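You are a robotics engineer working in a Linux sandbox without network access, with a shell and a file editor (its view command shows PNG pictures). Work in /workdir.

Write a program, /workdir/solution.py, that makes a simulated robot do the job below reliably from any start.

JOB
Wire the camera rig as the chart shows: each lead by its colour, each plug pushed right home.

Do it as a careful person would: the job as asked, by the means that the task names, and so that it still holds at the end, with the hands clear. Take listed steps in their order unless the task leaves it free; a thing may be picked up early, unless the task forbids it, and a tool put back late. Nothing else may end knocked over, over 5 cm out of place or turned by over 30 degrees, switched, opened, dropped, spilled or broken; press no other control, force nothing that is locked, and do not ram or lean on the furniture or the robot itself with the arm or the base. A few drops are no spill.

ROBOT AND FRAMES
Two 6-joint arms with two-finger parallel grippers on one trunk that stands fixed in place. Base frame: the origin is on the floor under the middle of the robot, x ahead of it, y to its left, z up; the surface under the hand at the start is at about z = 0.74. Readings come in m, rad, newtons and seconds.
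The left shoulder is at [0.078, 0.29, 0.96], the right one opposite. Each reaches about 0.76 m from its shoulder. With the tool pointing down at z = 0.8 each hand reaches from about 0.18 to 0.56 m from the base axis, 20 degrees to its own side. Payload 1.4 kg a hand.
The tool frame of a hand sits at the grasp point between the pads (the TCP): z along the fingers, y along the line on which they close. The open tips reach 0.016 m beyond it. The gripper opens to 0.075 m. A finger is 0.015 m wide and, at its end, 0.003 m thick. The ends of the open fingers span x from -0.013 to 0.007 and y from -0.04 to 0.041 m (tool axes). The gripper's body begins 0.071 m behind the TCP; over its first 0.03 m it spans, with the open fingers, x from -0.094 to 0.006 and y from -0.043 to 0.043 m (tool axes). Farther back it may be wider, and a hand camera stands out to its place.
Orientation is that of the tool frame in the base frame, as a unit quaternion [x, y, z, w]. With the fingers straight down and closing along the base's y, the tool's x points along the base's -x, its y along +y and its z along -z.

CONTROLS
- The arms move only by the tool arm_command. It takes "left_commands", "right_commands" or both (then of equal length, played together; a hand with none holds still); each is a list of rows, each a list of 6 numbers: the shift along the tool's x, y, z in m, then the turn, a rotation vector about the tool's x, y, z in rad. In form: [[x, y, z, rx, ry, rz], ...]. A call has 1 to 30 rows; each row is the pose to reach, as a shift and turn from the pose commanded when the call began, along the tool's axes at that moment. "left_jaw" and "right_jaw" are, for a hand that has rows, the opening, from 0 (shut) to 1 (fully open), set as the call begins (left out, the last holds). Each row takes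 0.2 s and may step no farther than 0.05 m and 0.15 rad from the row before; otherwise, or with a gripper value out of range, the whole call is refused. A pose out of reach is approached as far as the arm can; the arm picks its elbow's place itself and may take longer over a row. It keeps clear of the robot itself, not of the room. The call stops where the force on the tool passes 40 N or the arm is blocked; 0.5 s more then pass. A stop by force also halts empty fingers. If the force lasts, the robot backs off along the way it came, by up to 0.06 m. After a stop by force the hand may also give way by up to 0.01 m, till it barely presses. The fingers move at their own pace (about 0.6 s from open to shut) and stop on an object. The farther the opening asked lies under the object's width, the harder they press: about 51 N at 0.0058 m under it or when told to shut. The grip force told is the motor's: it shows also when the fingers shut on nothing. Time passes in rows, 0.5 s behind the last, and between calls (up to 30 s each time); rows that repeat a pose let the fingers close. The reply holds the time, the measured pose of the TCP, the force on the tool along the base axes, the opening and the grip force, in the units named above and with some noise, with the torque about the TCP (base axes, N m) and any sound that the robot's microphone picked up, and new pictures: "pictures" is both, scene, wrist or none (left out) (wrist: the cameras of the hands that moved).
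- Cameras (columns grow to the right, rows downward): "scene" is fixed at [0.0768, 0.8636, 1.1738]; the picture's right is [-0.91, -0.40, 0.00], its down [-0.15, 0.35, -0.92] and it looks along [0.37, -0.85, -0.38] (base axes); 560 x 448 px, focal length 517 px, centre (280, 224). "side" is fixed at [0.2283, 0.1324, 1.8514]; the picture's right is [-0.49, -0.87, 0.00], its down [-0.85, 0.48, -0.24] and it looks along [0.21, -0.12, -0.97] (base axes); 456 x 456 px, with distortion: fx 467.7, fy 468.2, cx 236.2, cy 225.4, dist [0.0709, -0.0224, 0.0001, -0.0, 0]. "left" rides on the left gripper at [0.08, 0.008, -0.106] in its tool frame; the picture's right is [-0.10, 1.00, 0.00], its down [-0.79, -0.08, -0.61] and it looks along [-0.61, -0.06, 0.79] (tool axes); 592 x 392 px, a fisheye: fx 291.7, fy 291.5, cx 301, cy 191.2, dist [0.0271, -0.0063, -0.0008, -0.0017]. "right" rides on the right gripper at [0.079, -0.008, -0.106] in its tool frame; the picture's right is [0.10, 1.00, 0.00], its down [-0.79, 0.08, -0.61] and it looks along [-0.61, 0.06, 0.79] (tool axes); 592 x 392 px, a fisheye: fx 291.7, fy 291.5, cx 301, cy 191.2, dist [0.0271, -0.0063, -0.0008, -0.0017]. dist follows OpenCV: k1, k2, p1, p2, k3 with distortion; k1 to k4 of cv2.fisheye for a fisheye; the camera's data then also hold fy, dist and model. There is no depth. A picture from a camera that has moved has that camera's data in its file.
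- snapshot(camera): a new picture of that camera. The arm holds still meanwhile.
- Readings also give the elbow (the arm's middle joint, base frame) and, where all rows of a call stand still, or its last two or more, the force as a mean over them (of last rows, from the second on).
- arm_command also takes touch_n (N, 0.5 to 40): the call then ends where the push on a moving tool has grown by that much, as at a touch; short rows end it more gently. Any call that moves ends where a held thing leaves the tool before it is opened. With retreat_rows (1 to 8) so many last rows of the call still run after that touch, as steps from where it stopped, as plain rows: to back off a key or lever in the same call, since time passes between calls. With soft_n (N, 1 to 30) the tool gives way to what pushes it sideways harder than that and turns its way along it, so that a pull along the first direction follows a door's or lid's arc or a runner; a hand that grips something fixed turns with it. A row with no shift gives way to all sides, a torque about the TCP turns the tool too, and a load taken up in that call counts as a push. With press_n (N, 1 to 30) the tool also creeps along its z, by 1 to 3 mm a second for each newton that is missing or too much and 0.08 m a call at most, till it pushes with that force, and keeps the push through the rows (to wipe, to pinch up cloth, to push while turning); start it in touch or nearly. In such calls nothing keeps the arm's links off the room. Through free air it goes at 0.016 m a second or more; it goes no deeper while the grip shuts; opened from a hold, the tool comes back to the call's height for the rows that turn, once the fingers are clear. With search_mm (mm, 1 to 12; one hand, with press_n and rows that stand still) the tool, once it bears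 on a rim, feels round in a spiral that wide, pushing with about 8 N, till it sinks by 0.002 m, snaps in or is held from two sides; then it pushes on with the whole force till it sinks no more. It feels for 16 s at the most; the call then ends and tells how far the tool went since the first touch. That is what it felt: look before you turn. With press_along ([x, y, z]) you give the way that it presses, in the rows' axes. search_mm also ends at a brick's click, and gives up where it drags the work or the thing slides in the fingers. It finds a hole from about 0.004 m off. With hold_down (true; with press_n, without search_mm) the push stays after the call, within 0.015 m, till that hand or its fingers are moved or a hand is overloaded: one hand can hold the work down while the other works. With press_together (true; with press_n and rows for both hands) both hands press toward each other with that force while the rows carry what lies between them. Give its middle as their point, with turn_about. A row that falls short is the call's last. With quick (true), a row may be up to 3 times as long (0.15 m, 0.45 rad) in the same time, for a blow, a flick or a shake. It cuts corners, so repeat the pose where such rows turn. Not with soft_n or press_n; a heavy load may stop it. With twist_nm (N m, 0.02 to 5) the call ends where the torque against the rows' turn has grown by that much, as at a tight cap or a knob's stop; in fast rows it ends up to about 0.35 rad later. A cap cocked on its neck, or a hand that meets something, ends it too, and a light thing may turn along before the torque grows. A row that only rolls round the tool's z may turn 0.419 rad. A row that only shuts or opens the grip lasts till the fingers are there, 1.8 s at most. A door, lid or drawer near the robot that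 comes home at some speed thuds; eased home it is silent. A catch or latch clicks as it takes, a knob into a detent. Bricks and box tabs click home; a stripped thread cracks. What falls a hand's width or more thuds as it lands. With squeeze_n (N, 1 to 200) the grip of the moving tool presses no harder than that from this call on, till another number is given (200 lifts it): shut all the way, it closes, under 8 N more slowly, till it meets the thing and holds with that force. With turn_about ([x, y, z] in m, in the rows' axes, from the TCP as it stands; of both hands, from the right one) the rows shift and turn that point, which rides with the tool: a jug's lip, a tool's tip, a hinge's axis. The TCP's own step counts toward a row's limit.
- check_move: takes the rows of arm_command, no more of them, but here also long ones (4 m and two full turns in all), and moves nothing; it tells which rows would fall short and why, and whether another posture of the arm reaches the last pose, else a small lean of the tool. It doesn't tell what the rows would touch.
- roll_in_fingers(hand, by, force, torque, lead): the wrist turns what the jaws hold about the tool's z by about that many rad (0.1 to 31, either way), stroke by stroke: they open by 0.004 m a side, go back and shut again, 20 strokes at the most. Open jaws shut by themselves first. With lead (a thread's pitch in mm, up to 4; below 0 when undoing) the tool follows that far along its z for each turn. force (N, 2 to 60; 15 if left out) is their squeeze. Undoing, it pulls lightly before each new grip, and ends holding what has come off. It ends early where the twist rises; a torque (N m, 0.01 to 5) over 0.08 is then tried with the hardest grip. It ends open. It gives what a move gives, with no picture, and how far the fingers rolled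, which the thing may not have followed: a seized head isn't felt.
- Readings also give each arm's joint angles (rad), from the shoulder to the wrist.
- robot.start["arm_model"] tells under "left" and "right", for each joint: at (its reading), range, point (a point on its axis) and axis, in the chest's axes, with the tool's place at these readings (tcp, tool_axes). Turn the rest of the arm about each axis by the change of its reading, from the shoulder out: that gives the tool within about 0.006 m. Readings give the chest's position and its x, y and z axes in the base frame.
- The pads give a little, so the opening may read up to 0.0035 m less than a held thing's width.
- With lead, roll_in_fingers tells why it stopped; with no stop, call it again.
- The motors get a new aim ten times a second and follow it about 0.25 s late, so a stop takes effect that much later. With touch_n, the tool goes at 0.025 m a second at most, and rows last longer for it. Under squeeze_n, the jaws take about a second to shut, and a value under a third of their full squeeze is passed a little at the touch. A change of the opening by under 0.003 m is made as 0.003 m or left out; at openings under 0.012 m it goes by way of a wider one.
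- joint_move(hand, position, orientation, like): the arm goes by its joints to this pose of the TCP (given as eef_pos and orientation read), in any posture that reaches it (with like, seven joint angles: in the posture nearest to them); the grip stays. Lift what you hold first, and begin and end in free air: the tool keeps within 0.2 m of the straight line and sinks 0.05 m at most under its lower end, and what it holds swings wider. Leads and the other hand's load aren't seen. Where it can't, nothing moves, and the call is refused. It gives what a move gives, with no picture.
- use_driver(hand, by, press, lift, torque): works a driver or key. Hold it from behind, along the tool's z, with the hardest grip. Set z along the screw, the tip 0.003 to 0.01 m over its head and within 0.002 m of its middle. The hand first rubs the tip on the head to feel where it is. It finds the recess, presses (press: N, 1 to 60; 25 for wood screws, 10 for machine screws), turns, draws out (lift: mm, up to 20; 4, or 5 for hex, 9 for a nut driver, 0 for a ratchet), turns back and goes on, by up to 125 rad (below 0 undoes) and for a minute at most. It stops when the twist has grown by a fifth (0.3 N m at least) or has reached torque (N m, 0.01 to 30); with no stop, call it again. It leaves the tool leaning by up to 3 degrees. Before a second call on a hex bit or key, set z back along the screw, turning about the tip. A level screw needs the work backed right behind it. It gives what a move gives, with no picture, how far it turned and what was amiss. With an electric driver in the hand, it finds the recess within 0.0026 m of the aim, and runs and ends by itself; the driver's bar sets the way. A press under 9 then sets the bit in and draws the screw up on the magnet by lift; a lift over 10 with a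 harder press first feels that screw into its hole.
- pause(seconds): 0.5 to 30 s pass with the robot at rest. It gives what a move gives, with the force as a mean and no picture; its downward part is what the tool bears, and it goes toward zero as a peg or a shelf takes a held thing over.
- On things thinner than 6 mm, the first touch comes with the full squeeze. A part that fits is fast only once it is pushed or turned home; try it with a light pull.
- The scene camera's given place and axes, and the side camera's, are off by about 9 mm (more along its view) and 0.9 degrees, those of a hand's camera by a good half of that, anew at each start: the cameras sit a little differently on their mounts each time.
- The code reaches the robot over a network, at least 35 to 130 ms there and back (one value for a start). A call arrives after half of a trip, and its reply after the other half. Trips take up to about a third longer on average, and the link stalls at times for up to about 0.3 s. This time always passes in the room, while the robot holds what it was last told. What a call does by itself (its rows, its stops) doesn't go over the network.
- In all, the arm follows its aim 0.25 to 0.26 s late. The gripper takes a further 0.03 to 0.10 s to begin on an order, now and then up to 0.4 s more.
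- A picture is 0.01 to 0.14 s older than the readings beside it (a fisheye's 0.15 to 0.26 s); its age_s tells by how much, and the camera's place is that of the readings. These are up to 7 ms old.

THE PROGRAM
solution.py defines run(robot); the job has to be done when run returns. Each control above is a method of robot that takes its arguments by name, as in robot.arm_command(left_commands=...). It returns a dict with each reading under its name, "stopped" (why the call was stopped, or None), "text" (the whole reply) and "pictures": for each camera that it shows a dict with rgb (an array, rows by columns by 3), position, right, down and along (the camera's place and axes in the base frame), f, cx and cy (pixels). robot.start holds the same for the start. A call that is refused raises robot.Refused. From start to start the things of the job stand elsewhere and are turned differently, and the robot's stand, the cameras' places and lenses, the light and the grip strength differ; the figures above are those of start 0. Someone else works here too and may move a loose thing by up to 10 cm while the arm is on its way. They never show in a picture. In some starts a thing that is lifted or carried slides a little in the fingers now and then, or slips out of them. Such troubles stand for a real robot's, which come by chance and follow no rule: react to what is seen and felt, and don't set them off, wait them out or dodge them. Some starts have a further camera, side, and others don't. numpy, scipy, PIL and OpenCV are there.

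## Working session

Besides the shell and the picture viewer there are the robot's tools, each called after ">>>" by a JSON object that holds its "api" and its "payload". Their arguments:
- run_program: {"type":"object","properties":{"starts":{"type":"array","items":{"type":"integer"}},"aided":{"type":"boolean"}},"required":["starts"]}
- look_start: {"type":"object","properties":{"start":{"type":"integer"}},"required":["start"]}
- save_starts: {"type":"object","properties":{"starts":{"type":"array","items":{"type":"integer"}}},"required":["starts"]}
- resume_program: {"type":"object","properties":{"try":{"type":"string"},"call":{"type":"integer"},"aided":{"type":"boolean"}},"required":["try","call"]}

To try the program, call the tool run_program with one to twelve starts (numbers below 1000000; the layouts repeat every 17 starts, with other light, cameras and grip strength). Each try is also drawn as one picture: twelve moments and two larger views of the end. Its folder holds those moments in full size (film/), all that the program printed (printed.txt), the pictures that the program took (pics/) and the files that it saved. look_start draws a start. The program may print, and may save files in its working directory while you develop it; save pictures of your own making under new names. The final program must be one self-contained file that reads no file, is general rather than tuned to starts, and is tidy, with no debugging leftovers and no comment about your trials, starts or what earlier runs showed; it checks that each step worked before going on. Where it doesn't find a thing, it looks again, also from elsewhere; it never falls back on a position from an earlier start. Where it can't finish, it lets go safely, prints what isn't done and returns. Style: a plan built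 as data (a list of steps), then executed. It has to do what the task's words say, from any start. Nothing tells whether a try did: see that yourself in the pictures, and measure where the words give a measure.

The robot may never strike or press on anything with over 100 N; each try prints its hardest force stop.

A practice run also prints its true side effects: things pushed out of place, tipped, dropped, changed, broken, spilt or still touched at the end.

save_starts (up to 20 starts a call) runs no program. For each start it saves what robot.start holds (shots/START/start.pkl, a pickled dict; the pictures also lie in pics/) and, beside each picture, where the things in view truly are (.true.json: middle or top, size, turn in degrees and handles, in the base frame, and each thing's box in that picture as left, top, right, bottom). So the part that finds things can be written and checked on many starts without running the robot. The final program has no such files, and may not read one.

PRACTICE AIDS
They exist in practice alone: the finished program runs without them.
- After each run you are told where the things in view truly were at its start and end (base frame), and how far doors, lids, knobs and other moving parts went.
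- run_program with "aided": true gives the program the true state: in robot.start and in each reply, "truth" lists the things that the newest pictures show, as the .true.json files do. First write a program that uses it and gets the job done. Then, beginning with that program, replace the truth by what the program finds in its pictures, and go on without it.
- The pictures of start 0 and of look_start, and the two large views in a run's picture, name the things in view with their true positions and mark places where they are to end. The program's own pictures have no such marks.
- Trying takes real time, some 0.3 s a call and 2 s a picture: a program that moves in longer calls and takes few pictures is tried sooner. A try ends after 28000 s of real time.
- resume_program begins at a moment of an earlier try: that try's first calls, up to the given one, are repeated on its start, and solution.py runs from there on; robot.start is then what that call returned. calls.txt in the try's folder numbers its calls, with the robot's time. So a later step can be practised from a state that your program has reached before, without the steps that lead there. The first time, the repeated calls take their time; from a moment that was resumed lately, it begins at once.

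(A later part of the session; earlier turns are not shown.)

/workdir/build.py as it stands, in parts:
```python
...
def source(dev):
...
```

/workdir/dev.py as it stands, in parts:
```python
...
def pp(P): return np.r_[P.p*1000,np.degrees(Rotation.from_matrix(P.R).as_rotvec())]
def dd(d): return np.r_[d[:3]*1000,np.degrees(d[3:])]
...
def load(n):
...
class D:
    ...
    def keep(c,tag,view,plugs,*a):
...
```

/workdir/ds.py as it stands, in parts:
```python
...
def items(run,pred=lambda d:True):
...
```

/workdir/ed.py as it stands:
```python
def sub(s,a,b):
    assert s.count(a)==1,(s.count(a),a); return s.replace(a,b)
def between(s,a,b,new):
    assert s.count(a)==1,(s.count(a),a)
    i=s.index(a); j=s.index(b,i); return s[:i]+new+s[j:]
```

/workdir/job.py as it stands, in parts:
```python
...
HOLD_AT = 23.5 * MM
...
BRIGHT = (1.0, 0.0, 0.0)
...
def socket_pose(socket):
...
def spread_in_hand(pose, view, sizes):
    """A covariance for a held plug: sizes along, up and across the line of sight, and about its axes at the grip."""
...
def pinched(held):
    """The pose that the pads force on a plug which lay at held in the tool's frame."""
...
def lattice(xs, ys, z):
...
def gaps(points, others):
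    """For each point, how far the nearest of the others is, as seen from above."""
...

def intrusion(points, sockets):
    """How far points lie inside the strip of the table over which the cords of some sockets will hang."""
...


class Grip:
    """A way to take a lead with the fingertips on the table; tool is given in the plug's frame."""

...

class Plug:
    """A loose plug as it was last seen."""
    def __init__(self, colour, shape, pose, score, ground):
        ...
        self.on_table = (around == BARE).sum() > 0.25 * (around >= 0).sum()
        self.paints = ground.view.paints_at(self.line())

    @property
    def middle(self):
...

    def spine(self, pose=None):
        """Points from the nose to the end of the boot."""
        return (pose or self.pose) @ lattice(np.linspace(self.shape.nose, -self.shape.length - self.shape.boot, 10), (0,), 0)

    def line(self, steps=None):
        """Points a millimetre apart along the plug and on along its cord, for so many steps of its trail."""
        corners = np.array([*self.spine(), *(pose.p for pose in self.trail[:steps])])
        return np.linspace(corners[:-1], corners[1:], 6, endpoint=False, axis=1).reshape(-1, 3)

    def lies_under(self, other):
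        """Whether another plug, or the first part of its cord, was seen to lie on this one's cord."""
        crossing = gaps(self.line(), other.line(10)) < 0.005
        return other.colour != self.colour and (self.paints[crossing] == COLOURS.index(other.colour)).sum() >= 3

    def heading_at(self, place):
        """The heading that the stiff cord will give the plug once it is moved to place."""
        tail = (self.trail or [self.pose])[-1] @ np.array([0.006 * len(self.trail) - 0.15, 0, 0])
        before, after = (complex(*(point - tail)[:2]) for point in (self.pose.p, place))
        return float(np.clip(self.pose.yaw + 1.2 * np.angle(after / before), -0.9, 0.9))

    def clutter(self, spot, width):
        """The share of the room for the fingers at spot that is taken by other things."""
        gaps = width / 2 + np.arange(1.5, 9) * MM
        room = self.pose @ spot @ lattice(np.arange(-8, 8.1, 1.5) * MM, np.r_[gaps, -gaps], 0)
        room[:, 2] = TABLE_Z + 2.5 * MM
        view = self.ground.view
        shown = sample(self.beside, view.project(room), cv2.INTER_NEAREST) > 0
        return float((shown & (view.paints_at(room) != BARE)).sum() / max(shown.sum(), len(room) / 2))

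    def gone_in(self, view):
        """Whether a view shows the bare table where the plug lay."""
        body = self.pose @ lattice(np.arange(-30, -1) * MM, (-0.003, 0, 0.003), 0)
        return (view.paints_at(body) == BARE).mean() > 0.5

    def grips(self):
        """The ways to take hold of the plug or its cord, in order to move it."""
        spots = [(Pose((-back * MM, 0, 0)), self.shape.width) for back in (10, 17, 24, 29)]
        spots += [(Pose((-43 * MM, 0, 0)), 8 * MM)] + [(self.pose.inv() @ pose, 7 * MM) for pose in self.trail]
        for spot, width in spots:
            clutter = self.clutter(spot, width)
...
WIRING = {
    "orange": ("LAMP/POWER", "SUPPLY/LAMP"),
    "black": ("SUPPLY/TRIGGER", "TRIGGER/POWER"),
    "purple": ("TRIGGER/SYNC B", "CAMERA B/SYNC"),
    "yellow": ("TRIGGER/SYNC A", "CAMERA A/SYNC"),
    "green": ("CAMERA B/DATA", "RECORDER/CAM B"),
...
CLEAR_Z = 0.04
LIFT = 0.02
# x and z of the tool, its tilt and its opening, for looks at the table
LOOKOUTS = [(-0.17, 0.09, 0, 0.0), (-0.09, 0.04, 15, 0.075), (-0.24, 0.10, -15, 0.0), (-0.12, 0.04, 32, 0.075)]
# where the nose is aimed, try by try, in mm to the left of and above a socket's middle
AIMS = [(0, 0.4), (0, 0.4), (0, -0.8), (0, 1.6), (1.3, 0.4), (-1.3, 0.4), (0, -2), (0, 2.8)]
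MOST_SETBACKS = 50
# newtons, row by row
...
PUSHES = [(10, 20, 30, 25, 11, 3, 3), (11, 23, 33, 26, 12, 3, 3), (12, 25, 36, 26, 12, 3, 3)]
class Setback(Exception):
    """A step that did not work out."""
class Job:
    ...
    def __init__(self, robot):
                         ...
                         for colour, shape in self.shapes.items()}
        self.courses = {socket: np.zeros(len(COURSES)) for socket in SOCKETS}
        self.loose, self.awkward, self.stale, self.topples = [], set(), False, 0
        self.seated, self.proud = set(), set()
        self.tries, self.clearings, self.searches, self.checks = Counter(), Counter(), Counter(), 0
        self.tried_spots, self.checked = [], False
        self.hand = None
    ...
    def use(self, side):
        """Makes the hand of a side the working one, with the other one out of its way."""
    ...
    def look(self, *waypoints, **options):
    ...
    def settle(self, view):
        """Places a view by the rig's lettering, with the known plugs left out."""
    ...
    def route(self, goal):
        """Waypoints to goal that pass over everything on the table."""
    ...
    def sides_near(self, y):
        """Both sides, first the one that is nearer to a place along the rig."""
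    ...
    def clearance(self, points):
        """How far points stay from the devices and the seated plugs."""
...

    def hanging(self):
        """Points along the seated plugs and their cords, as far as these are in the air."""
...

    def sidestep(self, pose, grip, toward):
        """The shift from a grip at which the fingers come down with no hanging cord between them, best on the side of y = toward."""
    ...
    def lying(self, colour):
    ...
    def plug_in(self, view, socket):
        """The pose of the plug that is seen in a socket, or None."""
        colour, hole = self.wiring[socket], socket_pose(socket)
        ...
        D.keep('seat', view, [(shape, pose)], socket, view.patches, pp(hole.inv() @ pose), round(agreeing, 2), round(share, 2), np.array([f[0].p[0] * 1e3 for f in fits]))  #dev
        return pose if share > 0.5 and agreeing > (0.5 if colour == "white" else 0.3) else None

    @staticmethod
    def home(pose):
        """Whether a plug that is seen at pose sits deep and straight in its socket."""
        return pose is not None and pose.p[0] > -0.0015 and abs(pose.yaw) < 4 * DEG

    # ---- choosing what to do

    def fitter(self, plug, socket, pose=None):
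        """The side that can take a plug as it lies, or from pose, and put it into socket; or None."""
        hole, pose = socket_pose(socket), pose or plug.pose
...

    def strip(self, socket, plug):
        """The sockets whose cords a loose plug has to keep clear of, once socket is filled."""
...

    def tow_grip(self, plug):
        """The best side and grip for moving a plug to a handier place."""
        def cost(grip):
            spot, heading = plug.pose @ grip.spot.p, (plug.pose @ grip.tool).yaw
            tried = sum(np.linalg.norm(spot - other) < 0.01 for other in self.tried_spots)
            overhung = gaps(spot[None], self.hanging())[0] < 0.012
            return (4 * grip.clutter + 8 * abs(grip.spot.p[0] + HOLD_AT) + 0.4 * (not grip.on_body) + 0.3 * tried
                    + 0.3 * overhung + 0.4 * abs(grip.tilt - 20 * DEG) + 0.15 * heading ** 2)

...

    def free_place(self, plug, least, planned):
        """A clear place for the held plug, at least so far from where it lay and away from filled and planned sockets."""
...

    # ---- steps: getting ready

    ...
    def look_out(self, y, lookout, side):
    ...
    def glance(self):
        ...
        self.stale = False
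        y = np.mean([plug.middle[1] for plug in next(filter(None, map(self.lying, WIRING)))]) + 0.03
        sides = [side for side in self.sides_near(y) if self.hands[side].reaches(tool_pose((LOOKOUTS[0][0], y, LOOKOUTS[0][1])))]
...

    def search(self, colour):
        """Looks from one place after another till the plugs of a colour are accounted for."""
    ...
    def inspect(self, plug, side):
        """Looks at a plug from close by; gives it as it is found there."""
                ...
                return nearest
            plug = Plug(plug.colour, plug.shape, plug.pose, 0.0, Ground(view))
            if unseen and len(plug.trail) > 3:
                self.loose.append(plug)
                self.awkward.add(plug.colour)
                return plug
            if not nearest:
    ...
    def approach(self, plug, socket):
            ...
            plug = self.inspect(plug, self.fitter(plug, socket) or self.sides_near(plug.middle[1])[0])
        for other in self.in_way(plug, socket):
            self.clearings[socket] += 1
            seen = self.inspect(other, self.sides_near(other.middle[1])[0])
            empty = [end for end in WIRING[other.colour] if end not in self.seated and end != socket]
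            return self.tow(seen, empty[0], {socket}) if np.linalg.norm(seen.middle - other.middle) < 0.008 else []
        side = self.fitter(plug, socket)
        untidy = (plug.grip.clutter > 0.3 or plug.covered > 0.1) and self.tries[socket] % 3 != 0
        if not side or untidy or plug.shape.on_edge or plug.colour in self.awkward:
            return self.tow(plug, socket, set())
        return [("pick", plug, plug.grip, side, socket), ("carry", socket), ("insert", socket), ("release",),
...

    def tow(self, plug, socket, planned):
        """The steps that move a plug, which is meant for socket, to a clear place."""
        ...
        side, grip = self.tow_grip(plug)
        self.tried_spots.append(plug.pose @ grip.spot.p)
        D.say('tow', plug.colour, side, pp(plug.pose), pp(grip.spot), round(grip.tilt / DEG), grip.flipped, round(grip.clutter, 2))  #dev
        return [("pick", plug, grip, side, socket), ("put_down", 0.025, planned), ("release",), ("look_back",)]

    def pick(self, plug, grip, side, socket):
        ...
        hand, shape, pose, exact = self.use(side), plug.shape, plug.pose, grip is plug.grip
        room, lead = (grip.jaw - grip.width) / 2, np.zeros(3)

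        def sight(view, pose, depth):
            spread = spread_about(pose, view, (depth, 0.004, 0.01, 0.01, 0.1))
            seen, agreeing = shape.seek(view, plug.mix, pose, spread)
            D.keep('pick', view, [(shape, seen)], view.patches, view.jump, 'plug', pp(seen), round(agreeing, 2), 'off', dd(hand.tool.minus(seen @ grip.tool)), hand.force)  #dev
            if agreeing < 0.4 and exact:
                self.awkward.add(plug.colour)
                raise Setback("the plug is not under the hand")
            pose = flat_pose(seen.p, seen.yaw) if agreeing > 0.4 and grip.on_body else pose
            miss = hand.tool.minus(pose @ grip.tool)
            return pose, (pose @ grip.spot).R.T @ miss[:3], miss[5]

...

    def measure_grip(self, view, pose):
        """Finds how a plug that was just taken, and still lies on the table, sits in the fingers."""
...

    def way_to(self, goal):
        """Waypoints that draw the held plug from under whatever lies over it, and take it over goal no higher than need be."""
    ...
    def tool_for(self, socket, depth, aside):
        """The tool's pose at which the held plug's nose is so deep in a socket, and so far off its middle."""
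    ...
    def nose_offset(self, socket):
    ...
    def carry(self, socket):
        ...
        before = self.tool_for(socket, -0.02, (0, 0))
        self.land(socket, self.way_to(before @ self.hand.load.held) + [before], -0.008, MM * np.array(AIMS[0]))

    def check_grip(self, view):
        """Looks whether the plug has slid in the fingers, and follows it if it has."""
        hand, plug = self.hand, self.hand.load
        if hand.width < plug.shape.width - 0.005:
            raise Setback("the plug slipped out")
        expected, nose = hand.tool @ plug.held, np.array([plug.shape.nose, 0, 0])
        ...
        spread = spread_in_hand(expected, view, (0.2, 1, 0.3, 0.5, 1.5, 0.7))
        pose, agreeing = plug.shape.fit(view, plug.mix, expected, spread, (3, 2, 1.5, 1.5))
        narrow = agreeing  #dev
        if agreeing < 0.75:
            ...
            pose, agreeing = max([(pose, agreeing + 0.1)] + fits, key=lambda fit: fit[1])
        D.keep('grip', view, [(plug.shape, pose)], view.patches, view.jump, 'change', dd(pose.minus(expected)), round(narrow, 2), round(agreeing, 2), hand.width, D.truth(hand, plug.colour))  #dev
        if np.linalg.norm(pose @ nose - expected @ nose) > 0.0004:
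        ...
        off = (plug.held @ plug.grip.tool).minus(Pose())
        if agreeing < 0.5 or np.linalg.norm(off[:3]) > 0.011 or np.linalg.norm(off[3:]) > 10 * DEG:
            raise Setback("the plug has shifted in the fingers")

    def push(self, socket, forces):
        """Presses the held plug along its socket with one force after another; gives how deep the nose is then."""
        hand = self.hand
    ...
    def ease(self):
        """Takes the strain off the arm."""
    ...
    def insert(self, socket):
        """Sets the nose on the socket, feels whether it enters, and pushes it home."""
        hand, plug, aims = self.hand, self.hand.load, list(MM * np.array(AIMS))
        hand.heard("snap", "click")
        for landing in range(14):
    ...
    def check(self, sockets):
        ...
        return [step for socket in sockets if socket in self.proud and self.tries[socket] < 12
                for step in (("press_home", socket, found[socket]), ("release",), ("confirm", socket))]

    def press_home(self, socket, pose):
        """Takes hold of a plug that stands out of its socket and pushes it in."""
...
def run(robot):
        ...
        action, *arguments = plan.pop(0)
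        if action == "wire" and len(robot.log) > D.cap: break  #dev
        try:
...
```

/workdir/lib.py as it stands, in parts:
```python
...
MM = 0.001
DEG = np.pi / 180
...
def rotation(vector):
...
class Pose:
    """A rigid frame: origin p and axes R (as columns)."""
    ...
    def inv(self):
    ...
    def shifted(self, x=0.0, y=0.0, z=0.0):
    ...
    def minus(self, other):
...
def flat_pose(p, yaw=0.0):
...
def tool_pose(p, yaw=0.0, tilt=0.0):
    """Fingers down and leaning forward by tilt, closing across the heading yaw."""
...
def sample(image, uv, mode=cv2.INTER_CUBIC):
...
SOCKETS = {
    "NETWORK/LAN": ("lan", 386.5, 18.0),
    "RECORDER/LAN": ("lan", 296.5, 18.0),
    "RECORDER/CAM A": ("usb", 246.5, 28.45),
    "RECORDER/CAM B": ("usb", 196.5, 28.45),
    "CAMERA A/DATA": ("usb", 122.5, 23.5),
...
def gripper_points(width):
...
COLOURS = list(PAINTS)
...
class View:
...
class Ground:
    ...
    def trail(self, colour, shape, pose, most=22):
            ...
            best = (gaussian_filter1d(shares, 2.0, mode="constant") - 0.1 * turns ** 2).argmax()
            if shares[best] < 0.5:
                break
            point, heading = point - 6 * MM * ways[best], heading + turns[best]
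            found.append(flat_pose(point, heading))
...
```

```bash
cd /workdir && cp job.py old/job26.py && cp lib.py old/lib26.py && cat > e1.py <<'EOF'
from ed import *
s=open('job.py').read()
s=between(s,'def intrusion(points, sockets):','class Grip:','''def left_of(points, line):
    """How far points lie to the left of a line that leads away from the rig."""
    line = line[line[:, 0].argsort()]
    return points[..., 1] - np.interp(points[..., 0], line[:, 0], line[:, 1])


def finger_room(points):
    """How far beside a seated plug's cord the points of a loose plug must lie, for the fingers to get at it."""
    return np.interp(points[..., 0], (-0.13, -0.05), (0.016, 0.03))


def intrusion(points, cord):
    """How far a plug, given by points along it, lies inside the room that a hanging cord takes."""
    return (finger_room(points) - abs(left_of(points, cord))).max(-1)


''')
s=sub(s,'''        self.paints = ground.view.paints_at(self.line())
''','')
s=between(s,'''    def spine(self, pose=None):''','''    def clutter(self, spot, width):''','''    def spine(self, pose=None):
        """Points from the shoulder to the end of the boot."""
        return (pose or self.pose) @ lattice(np.linspace(0, -self.shape.length - self.shape.boot, 8), (0,), 0)

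    def line(self, steps=30):
        """Points a millimetre apart along the plug and so many steps of its cord, led straight on past its trail."""
        end = self.trail[-1] if self.trail else Pose(self.spine()[-1], self.pose.R)
        cord = [*(pose.p for pose in self.trail), *end @ lattice(-STEP * np.arange(1, 9), (0,), 0)]
        corners = np.array([self.pose @ (self.shape.nose, 0, 0), *self.spine(), *cord[:steps]])
        return np.linspace(corners[:-1], corners[1:], 6, endpoint=False, axis=1).reshape(-1, 3)

    def crossed_by(self, other):
        """Whether a plug of another lead, or the first part of its cord, lies across this one's cord."""
        return other.colour != self.colour and gaps(self.line(), other.line(8)).min() < 0.003

    def right_end(self, mate):
        """Whether this is the right end of its lead, judged as near the loop as the two cords were seen apart."""
        line = mate.line(len(mate.trail))
        for pose in self.trail[::-1]:
            ahead, aside, _ = (pose.inv() @ line).T
            nearest = min(aside[abs(ahead) < 0.001], key=abs, default=0.0)
            if abs(nearest) > 0.006:
                return nearest > 0
        return mate.middle[1] > self.middle[1]

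    def heading_at(self, place):
        """The heading that the stiff cord will give the plug once it is moved to place."""
        tail = (self.trail or [self.pose])[-1] @ np.array([STEP * len(self.trail) - 0.15, 0, 0])
        before, after = (complex(*(point - tail)[:2]) for point in (self.pose.p, place))
        return self.pose.yaw + 1.2 * np.angle(after / before)

    def centred(self, view, spot):
        """The shift across a spot on the cord that brings it onto the middle of the cord as seen in view."""
        shifts = np.arange(-12, 13) * MM
        paints = view.paints_at(spot @ lattice(np.arange(-10, 11, 2) * MM, shifts, 0)).reshape(-1, len(shifts))
        shares = gaussian_filter1d((paints == COLOURS.index(self.colour)).mean(0), 1.5)
        return shifts[(shares - 15 * abs(shifts)).argmax()] * spot.R[:, 1]

''')
s=sub(s,'''# where the nose is aimed, try by try, in mm to the left of and above a socket's middle
AIMS = [(0, 0.4), (0, 0.4), (0, -0.8), (0, 1.6), (1.3, 0.4), (-1.3, 0.4), (0, -2), (0, 2.8)]
''','''# where the nose is aimed, in mm to the left of and above a socket's middle: first by its kind, then try by try
FIRST_AIM = {"lan": (0, -0.6), "usb": (0, 0.2), "jack": (0, 0.6), "dc": (0, 0.6)}
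AIMS = [(0, 0), (0, 0), (0, -1.2), (0, 1.2), (1.3, 0), (-1.3, 0), (0, -2.4), (0, 2.4)]
''')
s=sub(s,'''        self.courses = {socket: np.zeros(len(COURSES)) for socket in SOCKETS}
''','''        self.courses = {socket: course_scores(socket_pose(mate).p[1] - socket_pose(socket).p[1])
                        for ends in WIRING.values() for socket, mate in (ends, ends[::-1])}
''')
s=between(s,'''    def hanging(self):''','''    def sidestep(''','''    def cord(self, socket):
        """Points along the plug in a socket and its cord, as far as that is in the air: as seen, or else as foreseen."""
        return socket_pose(socket) @ COURSES[self.courses[socket].argmax()]

    def hanging(self):
        return np.reshape([self.cord(socket) for socket in self.seated], (-1, 3))

''')
s=between(s,'''    @staticmethod
    def home(pose):''','''    # ---- choosing what to do''','''    @staticmethod
    def home(poses):
        """Whether a plug sits deep and straight in its socket, by the poses at which it was seen in one look or more."""
        if not poses:
            return False
        depth, yaw = np.median([(pose.p[0], pose.yaw) for pose in poses], 0)
        return depth > (-0.0005 if len(poses) < 3 else -0.001) and abs(yaw) < 4 * DEG

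''')
s=sub(s,'''        """The pose of the plug that is seen in a socket, or None."""''','''        """A list with the pose of the plug that is seen in a socket; empty if none is."""''')
s=sub(s,'''        return pose if share > 0.5 and agreeing > (0.5 if colour == "white" else 0.3) else None''',
'''        return [pose] if share > 0.5 and agreeing > (0.5 if colour == "white" else 0.3) else []''')
s=between(s,'''    def strip(self, socket, plug):''','''    def tow_grip(self, plug):''','''    def cords_by(self, socket, plug):
        """The cords that a loose plug has to keep clear of, once socket is filled."""
        return [self.cord(end) for end in WIRING[self.wiring[socket]] if end == socket or self.wiring[end] != plug.colour]

    def in_way(self, plug, socket):
        """The other loose plugs that lie across this one's lead, or would lie under it if it were put into socket."""
        others = [other for other in self.loose if other is not plug and self.clearings[socket] < 5]
        return [other for other in others if any(intrusion(other.spine(), cord) > 0 for cord in self.cords_by(socket, other))
                or any(end.crossed_by(other) for end in self.lying(plug.colour))]

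    def first_to_clear(self, plug, socket):
        """What to move, and how far at least, to get a plug out of a socket's way: its other end, if that blocks it."""
        spine = plug.spine()
        needed = SPRING + max([(finger_room(spine) - left_of(spine, cord)).max() for cord in self.cords_by(socket, plug)
                               if intrusion(spine, cord) > 0], default=0.0)
        for mate in self.lying(plug.colour):
            gap = mate.middle[1] - plug.middle[1]
            if plug.colour != self.wiring[socket] and 0 < gap < needed + 0.02:
                return mate, max(TOW, needed + 0.035 - gap)
        return plug, TOW

    def cost(self, plug, socket):
        """How unpromising it is to put plug into socket next."""
        left = socket == WIRING[plug.colour][1]
        ends = sorted(self.lying(plug.colour), key=lambda end: -len(end.trail))
        crossed = len(ends) == 2 and (ends[0].right_end(ends[1]) == (ends[0] is plug)) == left
        return (len(self.in_way(plug, socket)) + 4 * crossed + 0.5 * left + 0.3 * self.tries[socket]
                + 1.5 * plug.grip.clutter + 4 * plug.covered)

''')
s=sub(s,'''            tried = sum(np.linalg.norm(spot - other) < 0.01 for other in self.tried_spots)''','''            tried = sum(np.linalg.norm(spot - other) < 0.02 for other in self.failed_spots)''')
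s=sub(s,'''0.4 * (not grip.on_body) + 0.3 * tried
                    + 0.3 * overhung +''','''0.4 * (not grip.on_body) + 0.6 * tried
                    + 0.8 * overhung +''')
s=sub(s,'self.tried_spots, self.checked = [], False','self.failed_spots, self.checked = [], False')
s=sub(s,'''        self.tried_spots.append(plug.pose @ grip.spot.p)
''','')
s=between(s,'''    def free_place(self, plug, least, planned):''','''    # ---- steps: getting ready''','''    def crowding(self, plug, points):
        """How much of the table round some points is taken by other leads than the held plug's, or by its other end."""
        ground = plug.ground
        taken = np.where(ground.seen, ~np.isin(ground.paint, (BARE, COLOURS.index(plug.colour))), 0.2).astype(np.float32)
        for other in self.loose:
            for line, width in ((other.line(0), 16), (other.line(), 8)):
                cv2.polylines(taken, [ground.cells(line).round().astype(np.int32)], False, 1.0, width)
        return sample(cv2.blur(taken, (11, 41)), ground.cells(points), cv2.INTER_NEAREST).mean(-1)

    def free_place(self, plug, least, planned):
        """A clear place for the held plug, at least so far from where it lay and away from filled and planned sockets."""
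        hand, order = self.hand, list(WIRING)
        places = lattice(np.arange(-0.14, -0.054, 0.006), plug.pose.p[1] + np.arange(-0.2, 0.2, 0.004), 0)
        headings = np.array([plug.heading_at(place) for place in places])
        # A plug that its cord turns sideways is laid down straighter than it will stay.
        poses = [plug.shape.lying(*place[:2], heading if abs(heading) < 0.8 else 0.3 * heading)
                 for place, heading in zip(places, headings)]
        spines = np.array([plug.spine(pose) for pose in poses])
        shifts = spines.mean(1)[:, :2] - plug.spine().mean(0)[:2]
        costs = 6 * self.crowding(plug, spines) + 1.5 * (abs(headings) - 0.6).clip(0)
        costs += 6 * np.linalg.norm(shifts, axis=1) + 2 * (np.linalg.norm(shifts, axis=1) < least)
        yielding = any(order.index(self.wiring[socket]) < order.index(plug.colour) for socket in planned)
        costs += 2 * (shifts[:, 1] < least) if yielding else 1.5 * abs(places[:, 1] - socket_pose(plug.socket).p[1])
        if not plug.taken.on_body:
            costs += 60 * (abs(shifts[:, 1]) + shifts[:, 0]).clip(0) + 20 * (places[:, 0] + 0.11).clip(0)
        for other in self.loose:
            mate = other.colour == plug.colour
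            right = plug.right_end(other) if mate else left_of(plug.middle, other.line()) < 0
            costs += (3 if mate else 0.8) * ((left_of(spines.mean(1), other.line()) < 0) != right)
        depths = [intrusion(spines, cord) for socket in self.seated | planned for cord in self.cords_by(socket, plug)]
        costs += np.interp(np.max(depths, 0), (-SPRING, 0, 0.03), (0, 1.2, 3)) if depths else 0
        for pose, kept in itertools.product([poses[i] for i in costs.argsort()[:300]], (1, 0.5, 0)):
            pose = flat_pose(pose.p, kept * pose.yaw)
            tool = pose @ plug.taken.tool
            turn = abs(tool.yaw - (plug.pose @ plug.taken.tool).yaw)
            clear = self.clearance(tool @ gripper_points(plug.taken.jaw)) > 0.004
            if turn < 170 * DEG and clear and hand.reaches(tool) and self.fitter(plug, plug.socket, pose.shifted(0.01)):
                return pose
        return plug.pose

''')
s=sub(s,'''LIFT = 0.02
''','''LIFT = 0.02
# how far a plug is moved at the least to get it clear, and how far its cord may then pull it back
TOW, SPRING = 0.025, 0.015
''')
s=between(s,'''        y = np.mean([plug.middle[1] for plug in next(filter(None''','''    def search(self, colour):''','''        middle = np.mean([plug.middle[1] for plug in next(filter(None, map(self.lying, WIRING)))]) + 0.03
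        for y in sorted((middle - 0.045, middle + 0.045), key=lambda y: abs(y - self.hand.tool.p[1]) if self.hand else y):
            sides = [side for side in self.sides_near(y) if self.hands[side].reaches(tool_pose((LOOKOUTS[0][0], y, LOOKOUTS[0][1])))]
            if sides:
                self.look_out(y, LOOKOUTS[0], self.hand.side if self.hand and self.hand.side in sides else sides[0])

''')
s=sub(s,'''            plug = Plug(plug.colour, plug.shape, plug.pose, 0.0, Ground(view))
''','''            plug = max(Plug(plug.colour, plug.shape, plug.pose, 0.0, Ground(view)), plug, key=lambda plug: len(plug.trail))
''')
s=between(s,'''        for other in self.in_way(plug, socket):
            self.clearings''','''        side = self.fitter(plug, socket)''','''        for other in self.in_way(plug, socket):
            self.clearings[socket] += 1
            other, least = self.first_to_clear(other, socket)
            seen = self.inspect(other, self.sides_near(other.middle[1])[0])
            empty = [end for end in WIRING[other.colour] if end not in self.seated and end != socket]
            return self.tow(seen, empty[0], least, {socket}) if np.linalg.norm(seen.middle - other.middle) < 0.008 else []
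''')
s=sub(s,'''            return self.tow(plug, socket, set())''','''            return self.tow(plug, socket, TOW + 0.01 * min(self.tries[socket] - 1, 4), set())''')
s=sub(s,'def tow(self, plug, socket, planned):','def tow(self, plug, socket, least, planned):')
s=sub(s,'("put_down", 0.025, planned)','("put_down", least, planned)')
# pick: centre cord grips, remember the spots where the fingers failed
s=sub(s,'''            pose = flat_pose(seen.p, seen.yaw) if agreeing > 0.4 and grip.on_body else pose
''','''            if not grip.on_body:
                pose = pose.shifted(*plug.centred(view, pose @ grip.spot))
            elif agreeing > 0.4:
                pose = flat_pose(seen.p, seen.yaw)
''')
s=sub(s,'''        room, lead = (grip.jaw - grip.width) / 2, np.zeros(3)
''','''        room, lead = (grip.jaw - grip.width) / 2, np.zeros(3)

        def setback(why):
            self.awkward.add(plug.colour)
            self.failed_spots.append(plug.pose @ grip.spot.p)
            return Setback(why)
''')
s=sub(s,'''                self.awkward.add(plug.colour)
                raise Setback("the plug is not under the hand")''','''                raise setback("the plug is not under the hand")''')
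s=sub(s,'''            self.awkward.add(plug.colour)
            raise Setback("the fingers do not get down beside the plug")''','''            raise setback("the fingers do not get down beside the plug")''')
s=sub(s,'''            self.awkward.add(plug.colour)
            raise Setback("the grip is not on the plug alone")''','''            raise setback("the grip is not on the plug alone")''')
# held plug: wide fit shared
s=between(s,'''    def measure_grip(self, view, pose):''','''    def way_to(self, goal):''','''    def refit(self, view, expected, pose, agreeing):
        """A fit of the held plug, or, if that is poor, a better one from among the ways it can have slid and tipped."""
        if agreeing > 0.75:
            return pose, agreeing
        plug, pivot = self.hand.load, Pose((-HOLD_AT, 0, 0))
        spread = spread_in_hand(expected, view, (0.3, 4, 0.3, 0.5, 8, 0.7))
        starts = [expected @ pivot @ Pose((0, 0, z * MM), rotation((0, pitch * DEG, 0))) @ pivot.inv()
                  for z in (-5, -2.5, 0, 2.5, 5) for pitch in (-12, -6, 0, 6, 12)]
        best = max((plug.shape.fit(view, plug.mix, expected, spread, (4, 3, 2, 1.5), start) for start in starts),
                   key=lambda fit: fit[1])
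        return best if best[1] > agreeing + 0.1 else (pose, agreeing)

    def measure_grip(self, view, pose):
        """Finds how a plug that was just taken, and still lies on the table, sits in the fingers."""
        tool, plug = self.hand.tool, self.hand.load
        expected = tool @ pinched(tool.inv() @ pose)
        fit = plug.shape.seek(view, plug.mix, expected, spread_in_hand(expected, view, (0.2, 2, 0.5, 0.6, 0.5, 1)))
        pose, agreeing = self.refit(view, expected, *fit)
        rear, rear_agreeing = plug.shape.behind(-plug.shape.length).fit(
            view, BRIGHT, pose, spread_in_hand(pose, view, (0.2, 1, 0.3, 0.3, 0.3, 0.3)), (3, 2, 1.5))
        plug.held, plug.rear = tool.inv() @ pose, pose.inv() @ rear if rear_agreeing > 0.5 else Pose()
        D.keep('held', view, [(plug.shape, pose)], view.patches, dd(pose.minus(expected)), round(fit[1], 2), round(agreeing, 2), round(rear_agreeing, 2), 'nominal', pp(plug.grip.tool @ plug.held))  #dev
        if agreeing < 0.45:
            raise Setback("the plug is not to be made out in the fingers")

''')
s=between(s,'''        pose, agreeing = plug.shape.fit(view, plug.mix, expected, spread, (3, 2, 1.5, 1.5))
        narrow''','''        D.keep('grip', view, [(plug.shape, pose)]''','''        pose, agreeing = self.refit(view, expected, *plug.shape.fit(view, plug.mix, expected, spread, (3, 2, 1.5, 1.5)))
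''')
s=sub(s,"round(narrow, 2), ","")
s=sub(s,'''        if agreeing < 0.5 or np.linalg.norm(off[:3])''','''        if agreeing < 0.4 or np.linalg.norm(off[:3])''')
s=sub(s,'''-0.008, MM * np.array(AIMS[0]))''','''-0.008, MM * np.array(FIRST_AIM[SOCKETS[socket][0]]))''')
s=sub(s,'''        hand, plug, aims = self.hand, self.hand.load, list(MM * np.array(AIMS))
''','''        hand, plug = self.hand, self.hand.load
        aims = list(MM * np.add(AIMS, FIRST_AIM[plug.shape.kind]))
''')
s=between(s,'''    def push(self, socket, forces):''','''        D.keep('push\'''','''    def push(self, socket, forces, realign=False):
        """Presses the held plug along its socket with one force after another; gives how deep the nose is then."""
        hand = self.hand
        rest = hand.joints_for(self.tool_for(socket, self.nose_offset(socket)[0], (0, 0))) if realign else hand.q
        newton = hand.lead_for(np.array([1.0, 0, 0]), socket_pose(socket).p)
        view = self.settle(hand.send([rest - hand.sag + force * newton for force in forces], quick=True, look=True))
''')
s=between(s,'''        hand, slack = self.hand, 0.0008 if snapped else 0.002''','''    def ease(self):''','''        hand, nose, before = self.hand, self.hand.load.shape.nose, 0.0
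        for forces in PUSHES:
            depth = self.push(socket, forces, realign=forces is not PUSHES[0])
            snapped |= hand.heard("snap", "click")
            if snapped and (depth > nose - 0.0009 or nose - 0.0018 < depth < before + 0.0003):
                return True
            if depth < 0.0015:
                return False
            before = depth
        return depth > nose - (0.0035 if snapped else 0.0015)

''')
s=between(s,'''        found = {}
        for shift in (None''','''    def press_home(self''','''        found = {socket: [] for socket in sockets}
        for shift in (None, -0.03, 0.04):
            doubtful = [socket for socket in sockets if not self.home(found[socket])
                        and (shift is None or socket in self.seated or found[socket])]
            if not doubtful:
                break
            y = np.mean([ys[socket] for socket in doubtful]) + (shift or 0)
            self.use(self.sides_near(np.mean(list(ys.values())))[0])
            view = self.look(*self.route(tool_pose((-0.015, y, 0.078), 0, 20 * DEG)), jaw=0.0)
            for socket in doubtful:
                found[socket] += self.plug_in(view, socket)
        self.seated = (self.seated - set(sockets)) | {socket for socket in sockets if found[socket]}
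        self.proud = (self.proud - set(sockets)) | {socket for socket in sockets
                                                    if found[socket] and not self.home(found[socket])}
        return [step for socket in sockets if socket in self.proud and self.tries[socket] < 12
                for step in (("press_home", socket, found[socket][-1]), ("release",), ("confirm", socket))]

''')
open('job.py','w').write(s)

s=open('lib.py').read()
s=sub(s,'''COURSES = cord_courses()
''','''COURSES = cord_courses()
STEP = 6 * MM


def course_scores(span):
    """Small scores for the courses, the best for that of a cord whose other end is plugged in so far to the left."""
    return -abs(COURSES[..., 1] - 0.38 * span * np.linspace(-0.3, 1, COURSES.shape[1]).clip(0) ** 2).mean(1)
''')
s=sub(s,'point - 6 * MM * ways[best]','point - STEP * ways[best]')
open('lib.py','w').write(s)
EOF
python e1.py && python build.py dev && python -c "
from job import *
for span in (0.076,0.12,0.179):
    c=COURSES[course_scores(span).argmax()]
    print(span,[round(np.interp(-x,-c[:,0],c[:,1])*1e3) for x in (-.05,-.08,-.1,-.12,-.14,-.17)])
" ; cat rp.py | head -60; grep -n "line()\|spine(" job.py | cut -c1-170
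```

```text
0.076 [0, 2, 5, 9, 15, 26]
0.12 [0, 3, 7, 13, 20, 36]
0.179 [0, 4, 11, 22, 40, 70]
"""python rp.py RUN "[calls]" [crop] [scale] [cols]: replays a run with its own code and draws views"""
import sys, io, contextlib
from dev import *
from mont import mont
def replay(run,want,upto=10**6,quiet=True,src=None):
    g={'__name__':'x'}; exec(compile(src or open(rundir(run)+'/solution.py').read(),'sol','exec'),g)
    D.store=want; D.views=[]
    try:
        with contextlib.redirect_stdout(io.StringIO() if quiet else sys.stdout): harness(g['_run'],None,run,upto)
    except EOFError as e:
        tb=e.__traceback__
        while tb:
            if 'job' in tb.tb_frame.f_locals: g['JOB']=tb.tb_frame.f_locals['job']
            tb=tb.tb_next
    return g
if __name__=='__main__':
    idx=eval(sys.argv[2]); crop=eval(sys.argv[3]) if len(sys.argv)>3 else None
    sc=float(sys.argv[4]) if len(sys.argv)>4 else (2.5 if crop else 1)
    g=replay(sys.argv[1],lambda i,t:i in idx,max(idx)); F=g['Front']()
    V=list({i:(i,t,v,p) for i,t,v,p in D.views}.values())
    mont([show(v,p,sc,crop,front=F) for i,t,v,p in V],int(sys.argv[5]) if len(sys.argv)>5 else 3,'v/a.png',[f'{i} {t}' for i,t,v,p in V])
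110:    def spine(self, pose=None):
116:        end = self.trail[-1] if self.trail else Pose(self.spine()[-1], self.pose.R)
118:        corners = np.array([self.pose @ (self.shape.nose, 0, 0), *self.spine(), *cord[:steps]])
123:        return other.colour != self.colour and gaps(self.line(), other.line(8)).min() < 0.003
369:        return [other for other in others if any(intrusion(other.spine(), cord) > 0 for cord in self.cords_by(socket, other))
374:        spine = plug.spine()
411:            for line, width in ((other.line(0), 16), (other.line(), 8)):
423:        spines = np.array([plug.spine(pose) for pose in poses])
424:        shifts = spines.mean(1)[:, :2] - plug.spine().mean(0)[:2]
433:            right = plug.right_end(other) if mate else left_of(plug.middle, other.line()) < 0
434:            costs += (3 if mate else 0.8) * ((left_of(spines.mean(1), other.line()) < 0) != right)
683:            return cords[gaps(cords, plug.spine(pose)) < 0.02, 2].max(initial=Ground.LEVEL)
```

```bash
cd /workdir && cat > e2.py <<'EOF'
from ed import *
s=open('job.py').read()
s=between(s,'''    def centred(self, view, spot):''','''    def clutter(self, spot, width):''','''    def seek_cord(self, view, pose, spot):
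        """pose, shifted so that a spot on the cord lies on the cord as seen in view; and how plain that is there."""
        shifts, spot = np.arange(-12, 13) * MM, pose @ spot
        paints = view.paints_at(spot @ lattice(np.arange(-12, 13, 2) * MM, shifts, 0)).reshape(-1, len(shifts))
        shares = (paints == COLOURS.index(self.colour)).mean(0)
        best = (gaussian_filter1d(shares, 1.5) - 15 * abs(shifts)).argmax()
        return pose.shifted(*(shifts[best] * spot.R[:, 1])), shares[best]

''')
s=between(s,'''            seen, agreeing = shape.seek(view, plug.mix, pose, spread)
''','''            miss = hand.tool.minus(pose @ grip.tool)
''','''            seen, agreeing = shape.seek(view, plug.mix, pose, spread) if grip.on_body else plug.seek_cord(view, pose, grip.spot)
            D.keep('pick', view, [(shape, seen)], view.patches, view.jump, 'plug', pp(seen), round(agreeing, 2), 'off', dd(hand.tool.minus(seen @ grip.tool)), hand.force)  #dev
            if agreeing > 0.4:
                pose = flat_pose(seen.p, seen.yaw)
            elif exact or not grip.on_body and hand.tool.minus(pose @ grip.tool)[2] > 0.01:
                raise setback("the lead is not under the hand")
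''')
s=sub(s,'''                return pose
        return plug.pose
''','''                return pose
        self.failed_spots.append(plug.pose @ plug.taken.spot.p)
        return plug.pose
''')
open('job.py','w').write(s)
EOF
python e2.py && python build.py dev && cat > t30.py <<'EOF'
from rp import *
import build
src=build.source(True)+"\nimport sys\nfrom dev import D,pp,dd,harness\n_run=run\n"
src=src.replace('''if action == "wire" and len(robot.log) > D.cap: break''','''if action == "wire": raise EOFError''')
for run in [f'25.{i}' for i in range(12)]+[f'26.{i}' for i in range(12,17)]:
    g=replay(run,lambda i,t:False,src=src); J=g['JOB']; o=[]
    for c,ends in g['WIRING'].items():
        L=J.lying(c)
        if len(L)<2: o.append(c[:2]+'?'); continue
        L.sort(key=lambda p:p.middle[1])
        if not L[0].right_end(L[1]) or L[1].right_end(L[0]): o.append(c[:2]+'X')
        order=list(g['WIRING'])
        for p in J.in_way(L[0],ends[0]):
            if order.index(p.colour)>order.index(c):
                m,least=J.first_to_clear(p,ends[0])
                d=max(g['intrusion'](p.spine(),k) for k in J.cords_by(ends[0],p))
                o.append(f"{c[:2]}:{p.colour[:2]}({p.pose.p[0]*1e3:.0f},{p.pose.p[1]*1e3:.0f}) d{d*1e3:.0f}{'R'*any(e.crossed_by(p) for e in L)}{' mate'*(m is not p)}{least*1e3:.0f}")
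    print(run,' | '.join(o),flush=True)
EOF
time python t30.py
```

```text
25.0 pu:ye(-43,-19) d25 mate26
25.1 blX | pu:ye(-30,-30) d26 mate35 | ye:gr(-13,113) d22 mate30 | gr:re(-109,192) d825
25.2 pu:ye(-106,-17) d525 | gr:re(-18,233) d125
25.3 blX | pu:ye(-83,-11) d825
25.4 bl:pu(-119,-183) d525 | puX | pu:ye(-29,-6) d26 mate32 | ye:gr(-33,101) d1025 | gr:re(-73,220) d025
25.5 pu:ye(-100,-32) d21 mate25 | ye:gr(-43,98) d1325 | ye:gr(-58,68) d20 mate58 | gr:re(-39,207) d28 mate49
25.6 blX | pu:ye(-141,-48) d1425 | ye:gr(-72,86) d19 mate25 | gr:re(-56,199) d27 mate29
25.7 gr:re(-88,211) d325
25.8 or:bl(-130,-264) d-26R25 | or:bl(-161,-225) d-73R25 | pu:ye(-83,-7) d425 | gr:re(-107,240) d-38R25
25.9 
25.10 or:bl(-51,-283) d225
25.11 or:bl(-43,-294) d1325 | bl:pu(-73,-165) d325 | pu:ye(-68,-28) d25 mate29 | gr:re(-74,217) d325 | re:wh(-87,323) d-57R25
26.12 or:bl(-49,-292) d1225 | blX | pu:ye(-79,-33) d19 mate34 | ye:gr(-15,96) d19 mate25
26.13 gr:re(-96,218) d-6R25
26.14 
26.15 pu:ye(-115,-31) d15 mate25 | gr:re(-80,214) d425
26.16 pu:ye(-37,-29) d29 mate39 | ye:gr(-64,122) d-8R25 | gr:re(-30,218) d825
real	4m45.919s
user	4m50.993s
sys	0m3.535s
```

```bash
cd /workdir && cat > t31.py <<'EOF'
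from rp import *
import build
src=build.source(True)+"\nimport sys\nfrom dev import D,pp,dd,harness\n_run=run\n"
src=src.replace('''if action == "wire" and len(robot.log) > D.cap: break''','''if action == "wire": raise EOFError''')
ims=[];lab=[]
for run,c in [('25.1','black'),('25.3','black'),('25.6','black'),('26.12','black'),('25.4','purple')]:
    g=replay(run,lambda i,t:False,src=src); J=g['JOB']
    L=sorted(J.lying(c),key=lambda p:p.middle[1])
    print(run,[len(p.trail) for p in L],L[0].right_end(L[1]),L[1].right_end(L[0]))
    v=max(L,key=lambda p:len(p.trail)).ground.view
    im=np.clip(v.rgb*1.4,0,255).astype(np.uint8)
    for p,col in zip(L,((255,0,0),(0,255,0))):
        for u in v.project(np.array([p.pose.p]+[t.p for t in p.trail])): cv2.circle(im,tuple(int(x) for x in u),1,col,-1)
    ims.append(np.ascontiguousarray(np.rot90(im,2))); lab.append(run)
mont(ims,3,'v/a.png',lab)
EOF
python t31.py
```

```text
25.1 [0, 22] True True
25.3 [22, 0] False False
25.6 [0, 17] True True
26.12 [22, 22] False True
25.4 [21, 22] False True
```

View /workdir/v/a.png

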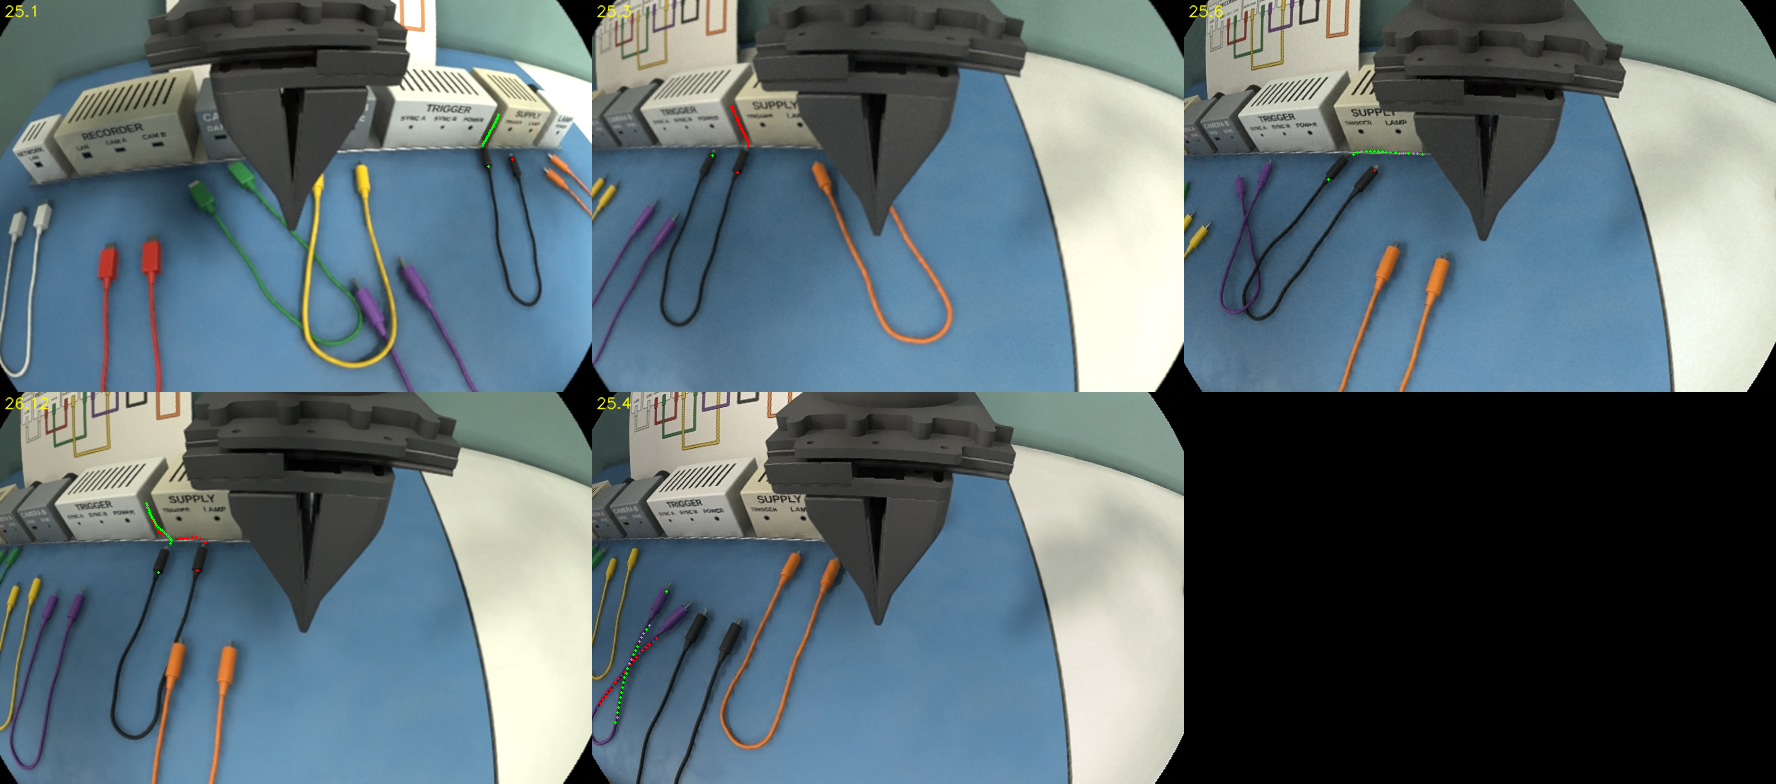

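```bash
cd /workdir && python summ.py 25 | grep -E "^(4|6) " ; python summ.py 26 | grep -E "^(21|23) "; for r in 025_start4 025_start6 026_start21 026_start23; do echo $r; grep -E "===== purple|tow purple" runs/$r/out.txt | cut -c1-110; done
```

```text
4 20:or 34:or 47:bl >pu 57:bl 70:bl 83:pu >ye 93:pu >pu 103:pu 116:pu !pick(the plug) 125:pu >pu 135:pu 150:ye >gr 160:ye 178:ye >ye 190:ye 203:gr >re 213:gr 226:gr >gr 236:gr 249:re 262:re 275:wh ?wh 289:wh
6 20:or >bl 30:or 43:or 57:bl >bl 68:bl 81:bl 96:pu >ye 106:pu 119:pu 137:ye >gr 148:ye 166:ye >gr !pick(the plug) 172:ye >gr 183:ye >gr 193:ye 208:gr >re 218:gr >re 228:gr 242:gr >gr 253:gr 266:re 279:re 293:wh 310:wh
21 20:or 33:or 46:bl >pu 56:bl 69:bl 82:pu >ye 92:pu >pu ?pu 104:pu >pu 114:pu 127:pu 141:ye >gr 151:ye 166:ye >ye 178:ye >ye 191:ye >ye 203:ye >ye 215:ye >ye 228:ye >ye 238:ye >ye 251:gr >re 261:gr >ye 271:gr >ye 281:gr 294:gr 307:re 309:re >ye 321:re >ye 334:re !approach(the plug) 338:re 354:re !approach(the plug) 358:re !approach(the plug) 362:re !approach(the plug) 366:re !approach(the plug) 370:re 386:wh !approach(the plug) 390:wh !approach(the plug) 394:wh !approach(the plug) 398:wh !approach(the plug) 402:wh 415:wh !approach(the plug) 419:wh !approach(the plug) 423:wh !approach(the plug) 427:wh !approach(the plug) 431:wh 444:ye !approach(the plug) 448:ye !approach(the plug) 452:ye !approach(the plug) 456:ye !approach(the plug) 460:ye !approach(the plug)
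23 20:or >bl 30:or 44:or 58:bl 71:bl 84:pu >ye 94:pu 107:pu 121:ye >gr 132:ye 148:ye >gr 159:ye >gr 169:ye >ye 179:ye >gr 190:ye !pick(the plug) 199:ye >ye 210:ye 223:gr >re 233:gr 248:gr >gr 259:gr 275:re 290:re 303:wh 320:wh
025_start4
[48] tow purple right [-118.5 -182.4  -35.4    0.0    0.0  -32.4] [-24.0   0.0   0.0   0.0   0.0   0.0] 24 Fal
[83] ===== purple TRIGGER/SYNC B [-111.7 -111.2  -35.3    0.0    0.0   -8.3] try 1
[93] ===== purple TRIGGER/SYNC B [-111.8 -111.6  -35.4    0.0    0.0   -8.5] try 1
[94] tow purple right [-112.0 -111.6  -35.4    0.0    0.0   -8.0] [-10.0   0.0   0.0   0.0   0.0   0.0] 24 Fal
[103] ===== purple TRIGGER/SYNC B [-125.1 -139.8  -35.4    0.0    0.0  -18.2] try 2
[116] ===== purple CAMERA B/SYNC [-47.3 -60.0 -35.4   0.0   0.0  53.2] try 1
[125] ===== purple CAMERA B/SYNC [-47.2 -59.7 -35.4   0.0   0.0  51.0] try 2
[126] tow purple right [-47.3 -59.8 -35.4   0.0   0.0  51.7] [-24.0   0.0   0.0   0.0   0.0   0.0] 24 False 0.
[135] ===== purple CAMERA B/SYNC [-56.7 -37.6 -35.4   0.0   0.0  56.6] try 3
025_start6
[96] ===== purple TRIGGER/SYNC B [ -27.9 -104.9  -35.4    0.0    0.0   17.2] try 1
[106] ===== purple TRIGGER/SYNC B [ -28.1 -105.4  -35.4    0.0    0.0   15.6] try 1
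[119] ===== purple CAMERA B/SYNC [-58.9 -57.8 -35.4   0.0   0.0  63.2] try 1
026_start21
[47] tow purple right [-118.2 -182.1  -35.4    0.0    0.0  -31.6] [-24.0   0.0   0.0   0.0   0.0   0.0] 24 Fal
[82] ===== purple TRIGGER/SYNC B [-116.7 -113.8  -35.3    0.0    0.0  -10.3] try 1
[92] ===== purple TRIGGER/SYNC B [-117.1 -113.6  -35.3    0.0    0.0  -10.7] try 1
[93] tow purple right [-117.4 -113.3  -35.3    0.0    0.0   -9.7] [-69.0   0.3  -3.5   0.0   0.0   0.0] 24 Fal
[104] ===== purple TRIGGER/SYNC B [-154.0 -147.6  -35.3    0.0    0.0  -33.2] try 2
[105] tow purple right [-154.4 -147.0  -35.4    0.0    0.0  -32.6] [-10.0   0.0   0.0   0.0   0.0   0.0] 24 Fa
[114] ===== purple CAMERA B/SYNC [-93.1 -74.7 -35.4   0.0   0.0  22.7] try 1
[127] ===== purple TRIGGER/SYNC B [ -82.7 -143.5  -35.4    0.0    0.0  -71.0] try 3
026_start23
[84] ===== purple TRIGGER/SYNC B [ -27.9 -106.7  -35.3    0.0    0.0   12.8] try 1
[94] ===== purple TRIGGER/SYNC B [ -28.2 -106.7  -35.3    0.0    0.0   12.7] try 1
[107] ===== purple CAMERA B/SYNC [-57.5 -58.0 -35.3   0.0   0.0  61.7] try 1
```

```bash
cd /workdir && python - <<'EOF'
from ed import *
s=open('lib.py').read()
s=sub(s,'''            if shares[best] < 0.5:
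                break''','''            if shares[best] < 0.5 or point[0] > -0.012:
                break''')
open('lib.py','w').write(s)
EOF
python build.py dev && python -m pyflakes solution.py 2>/dev/null | head
```

```text
(no output)
```

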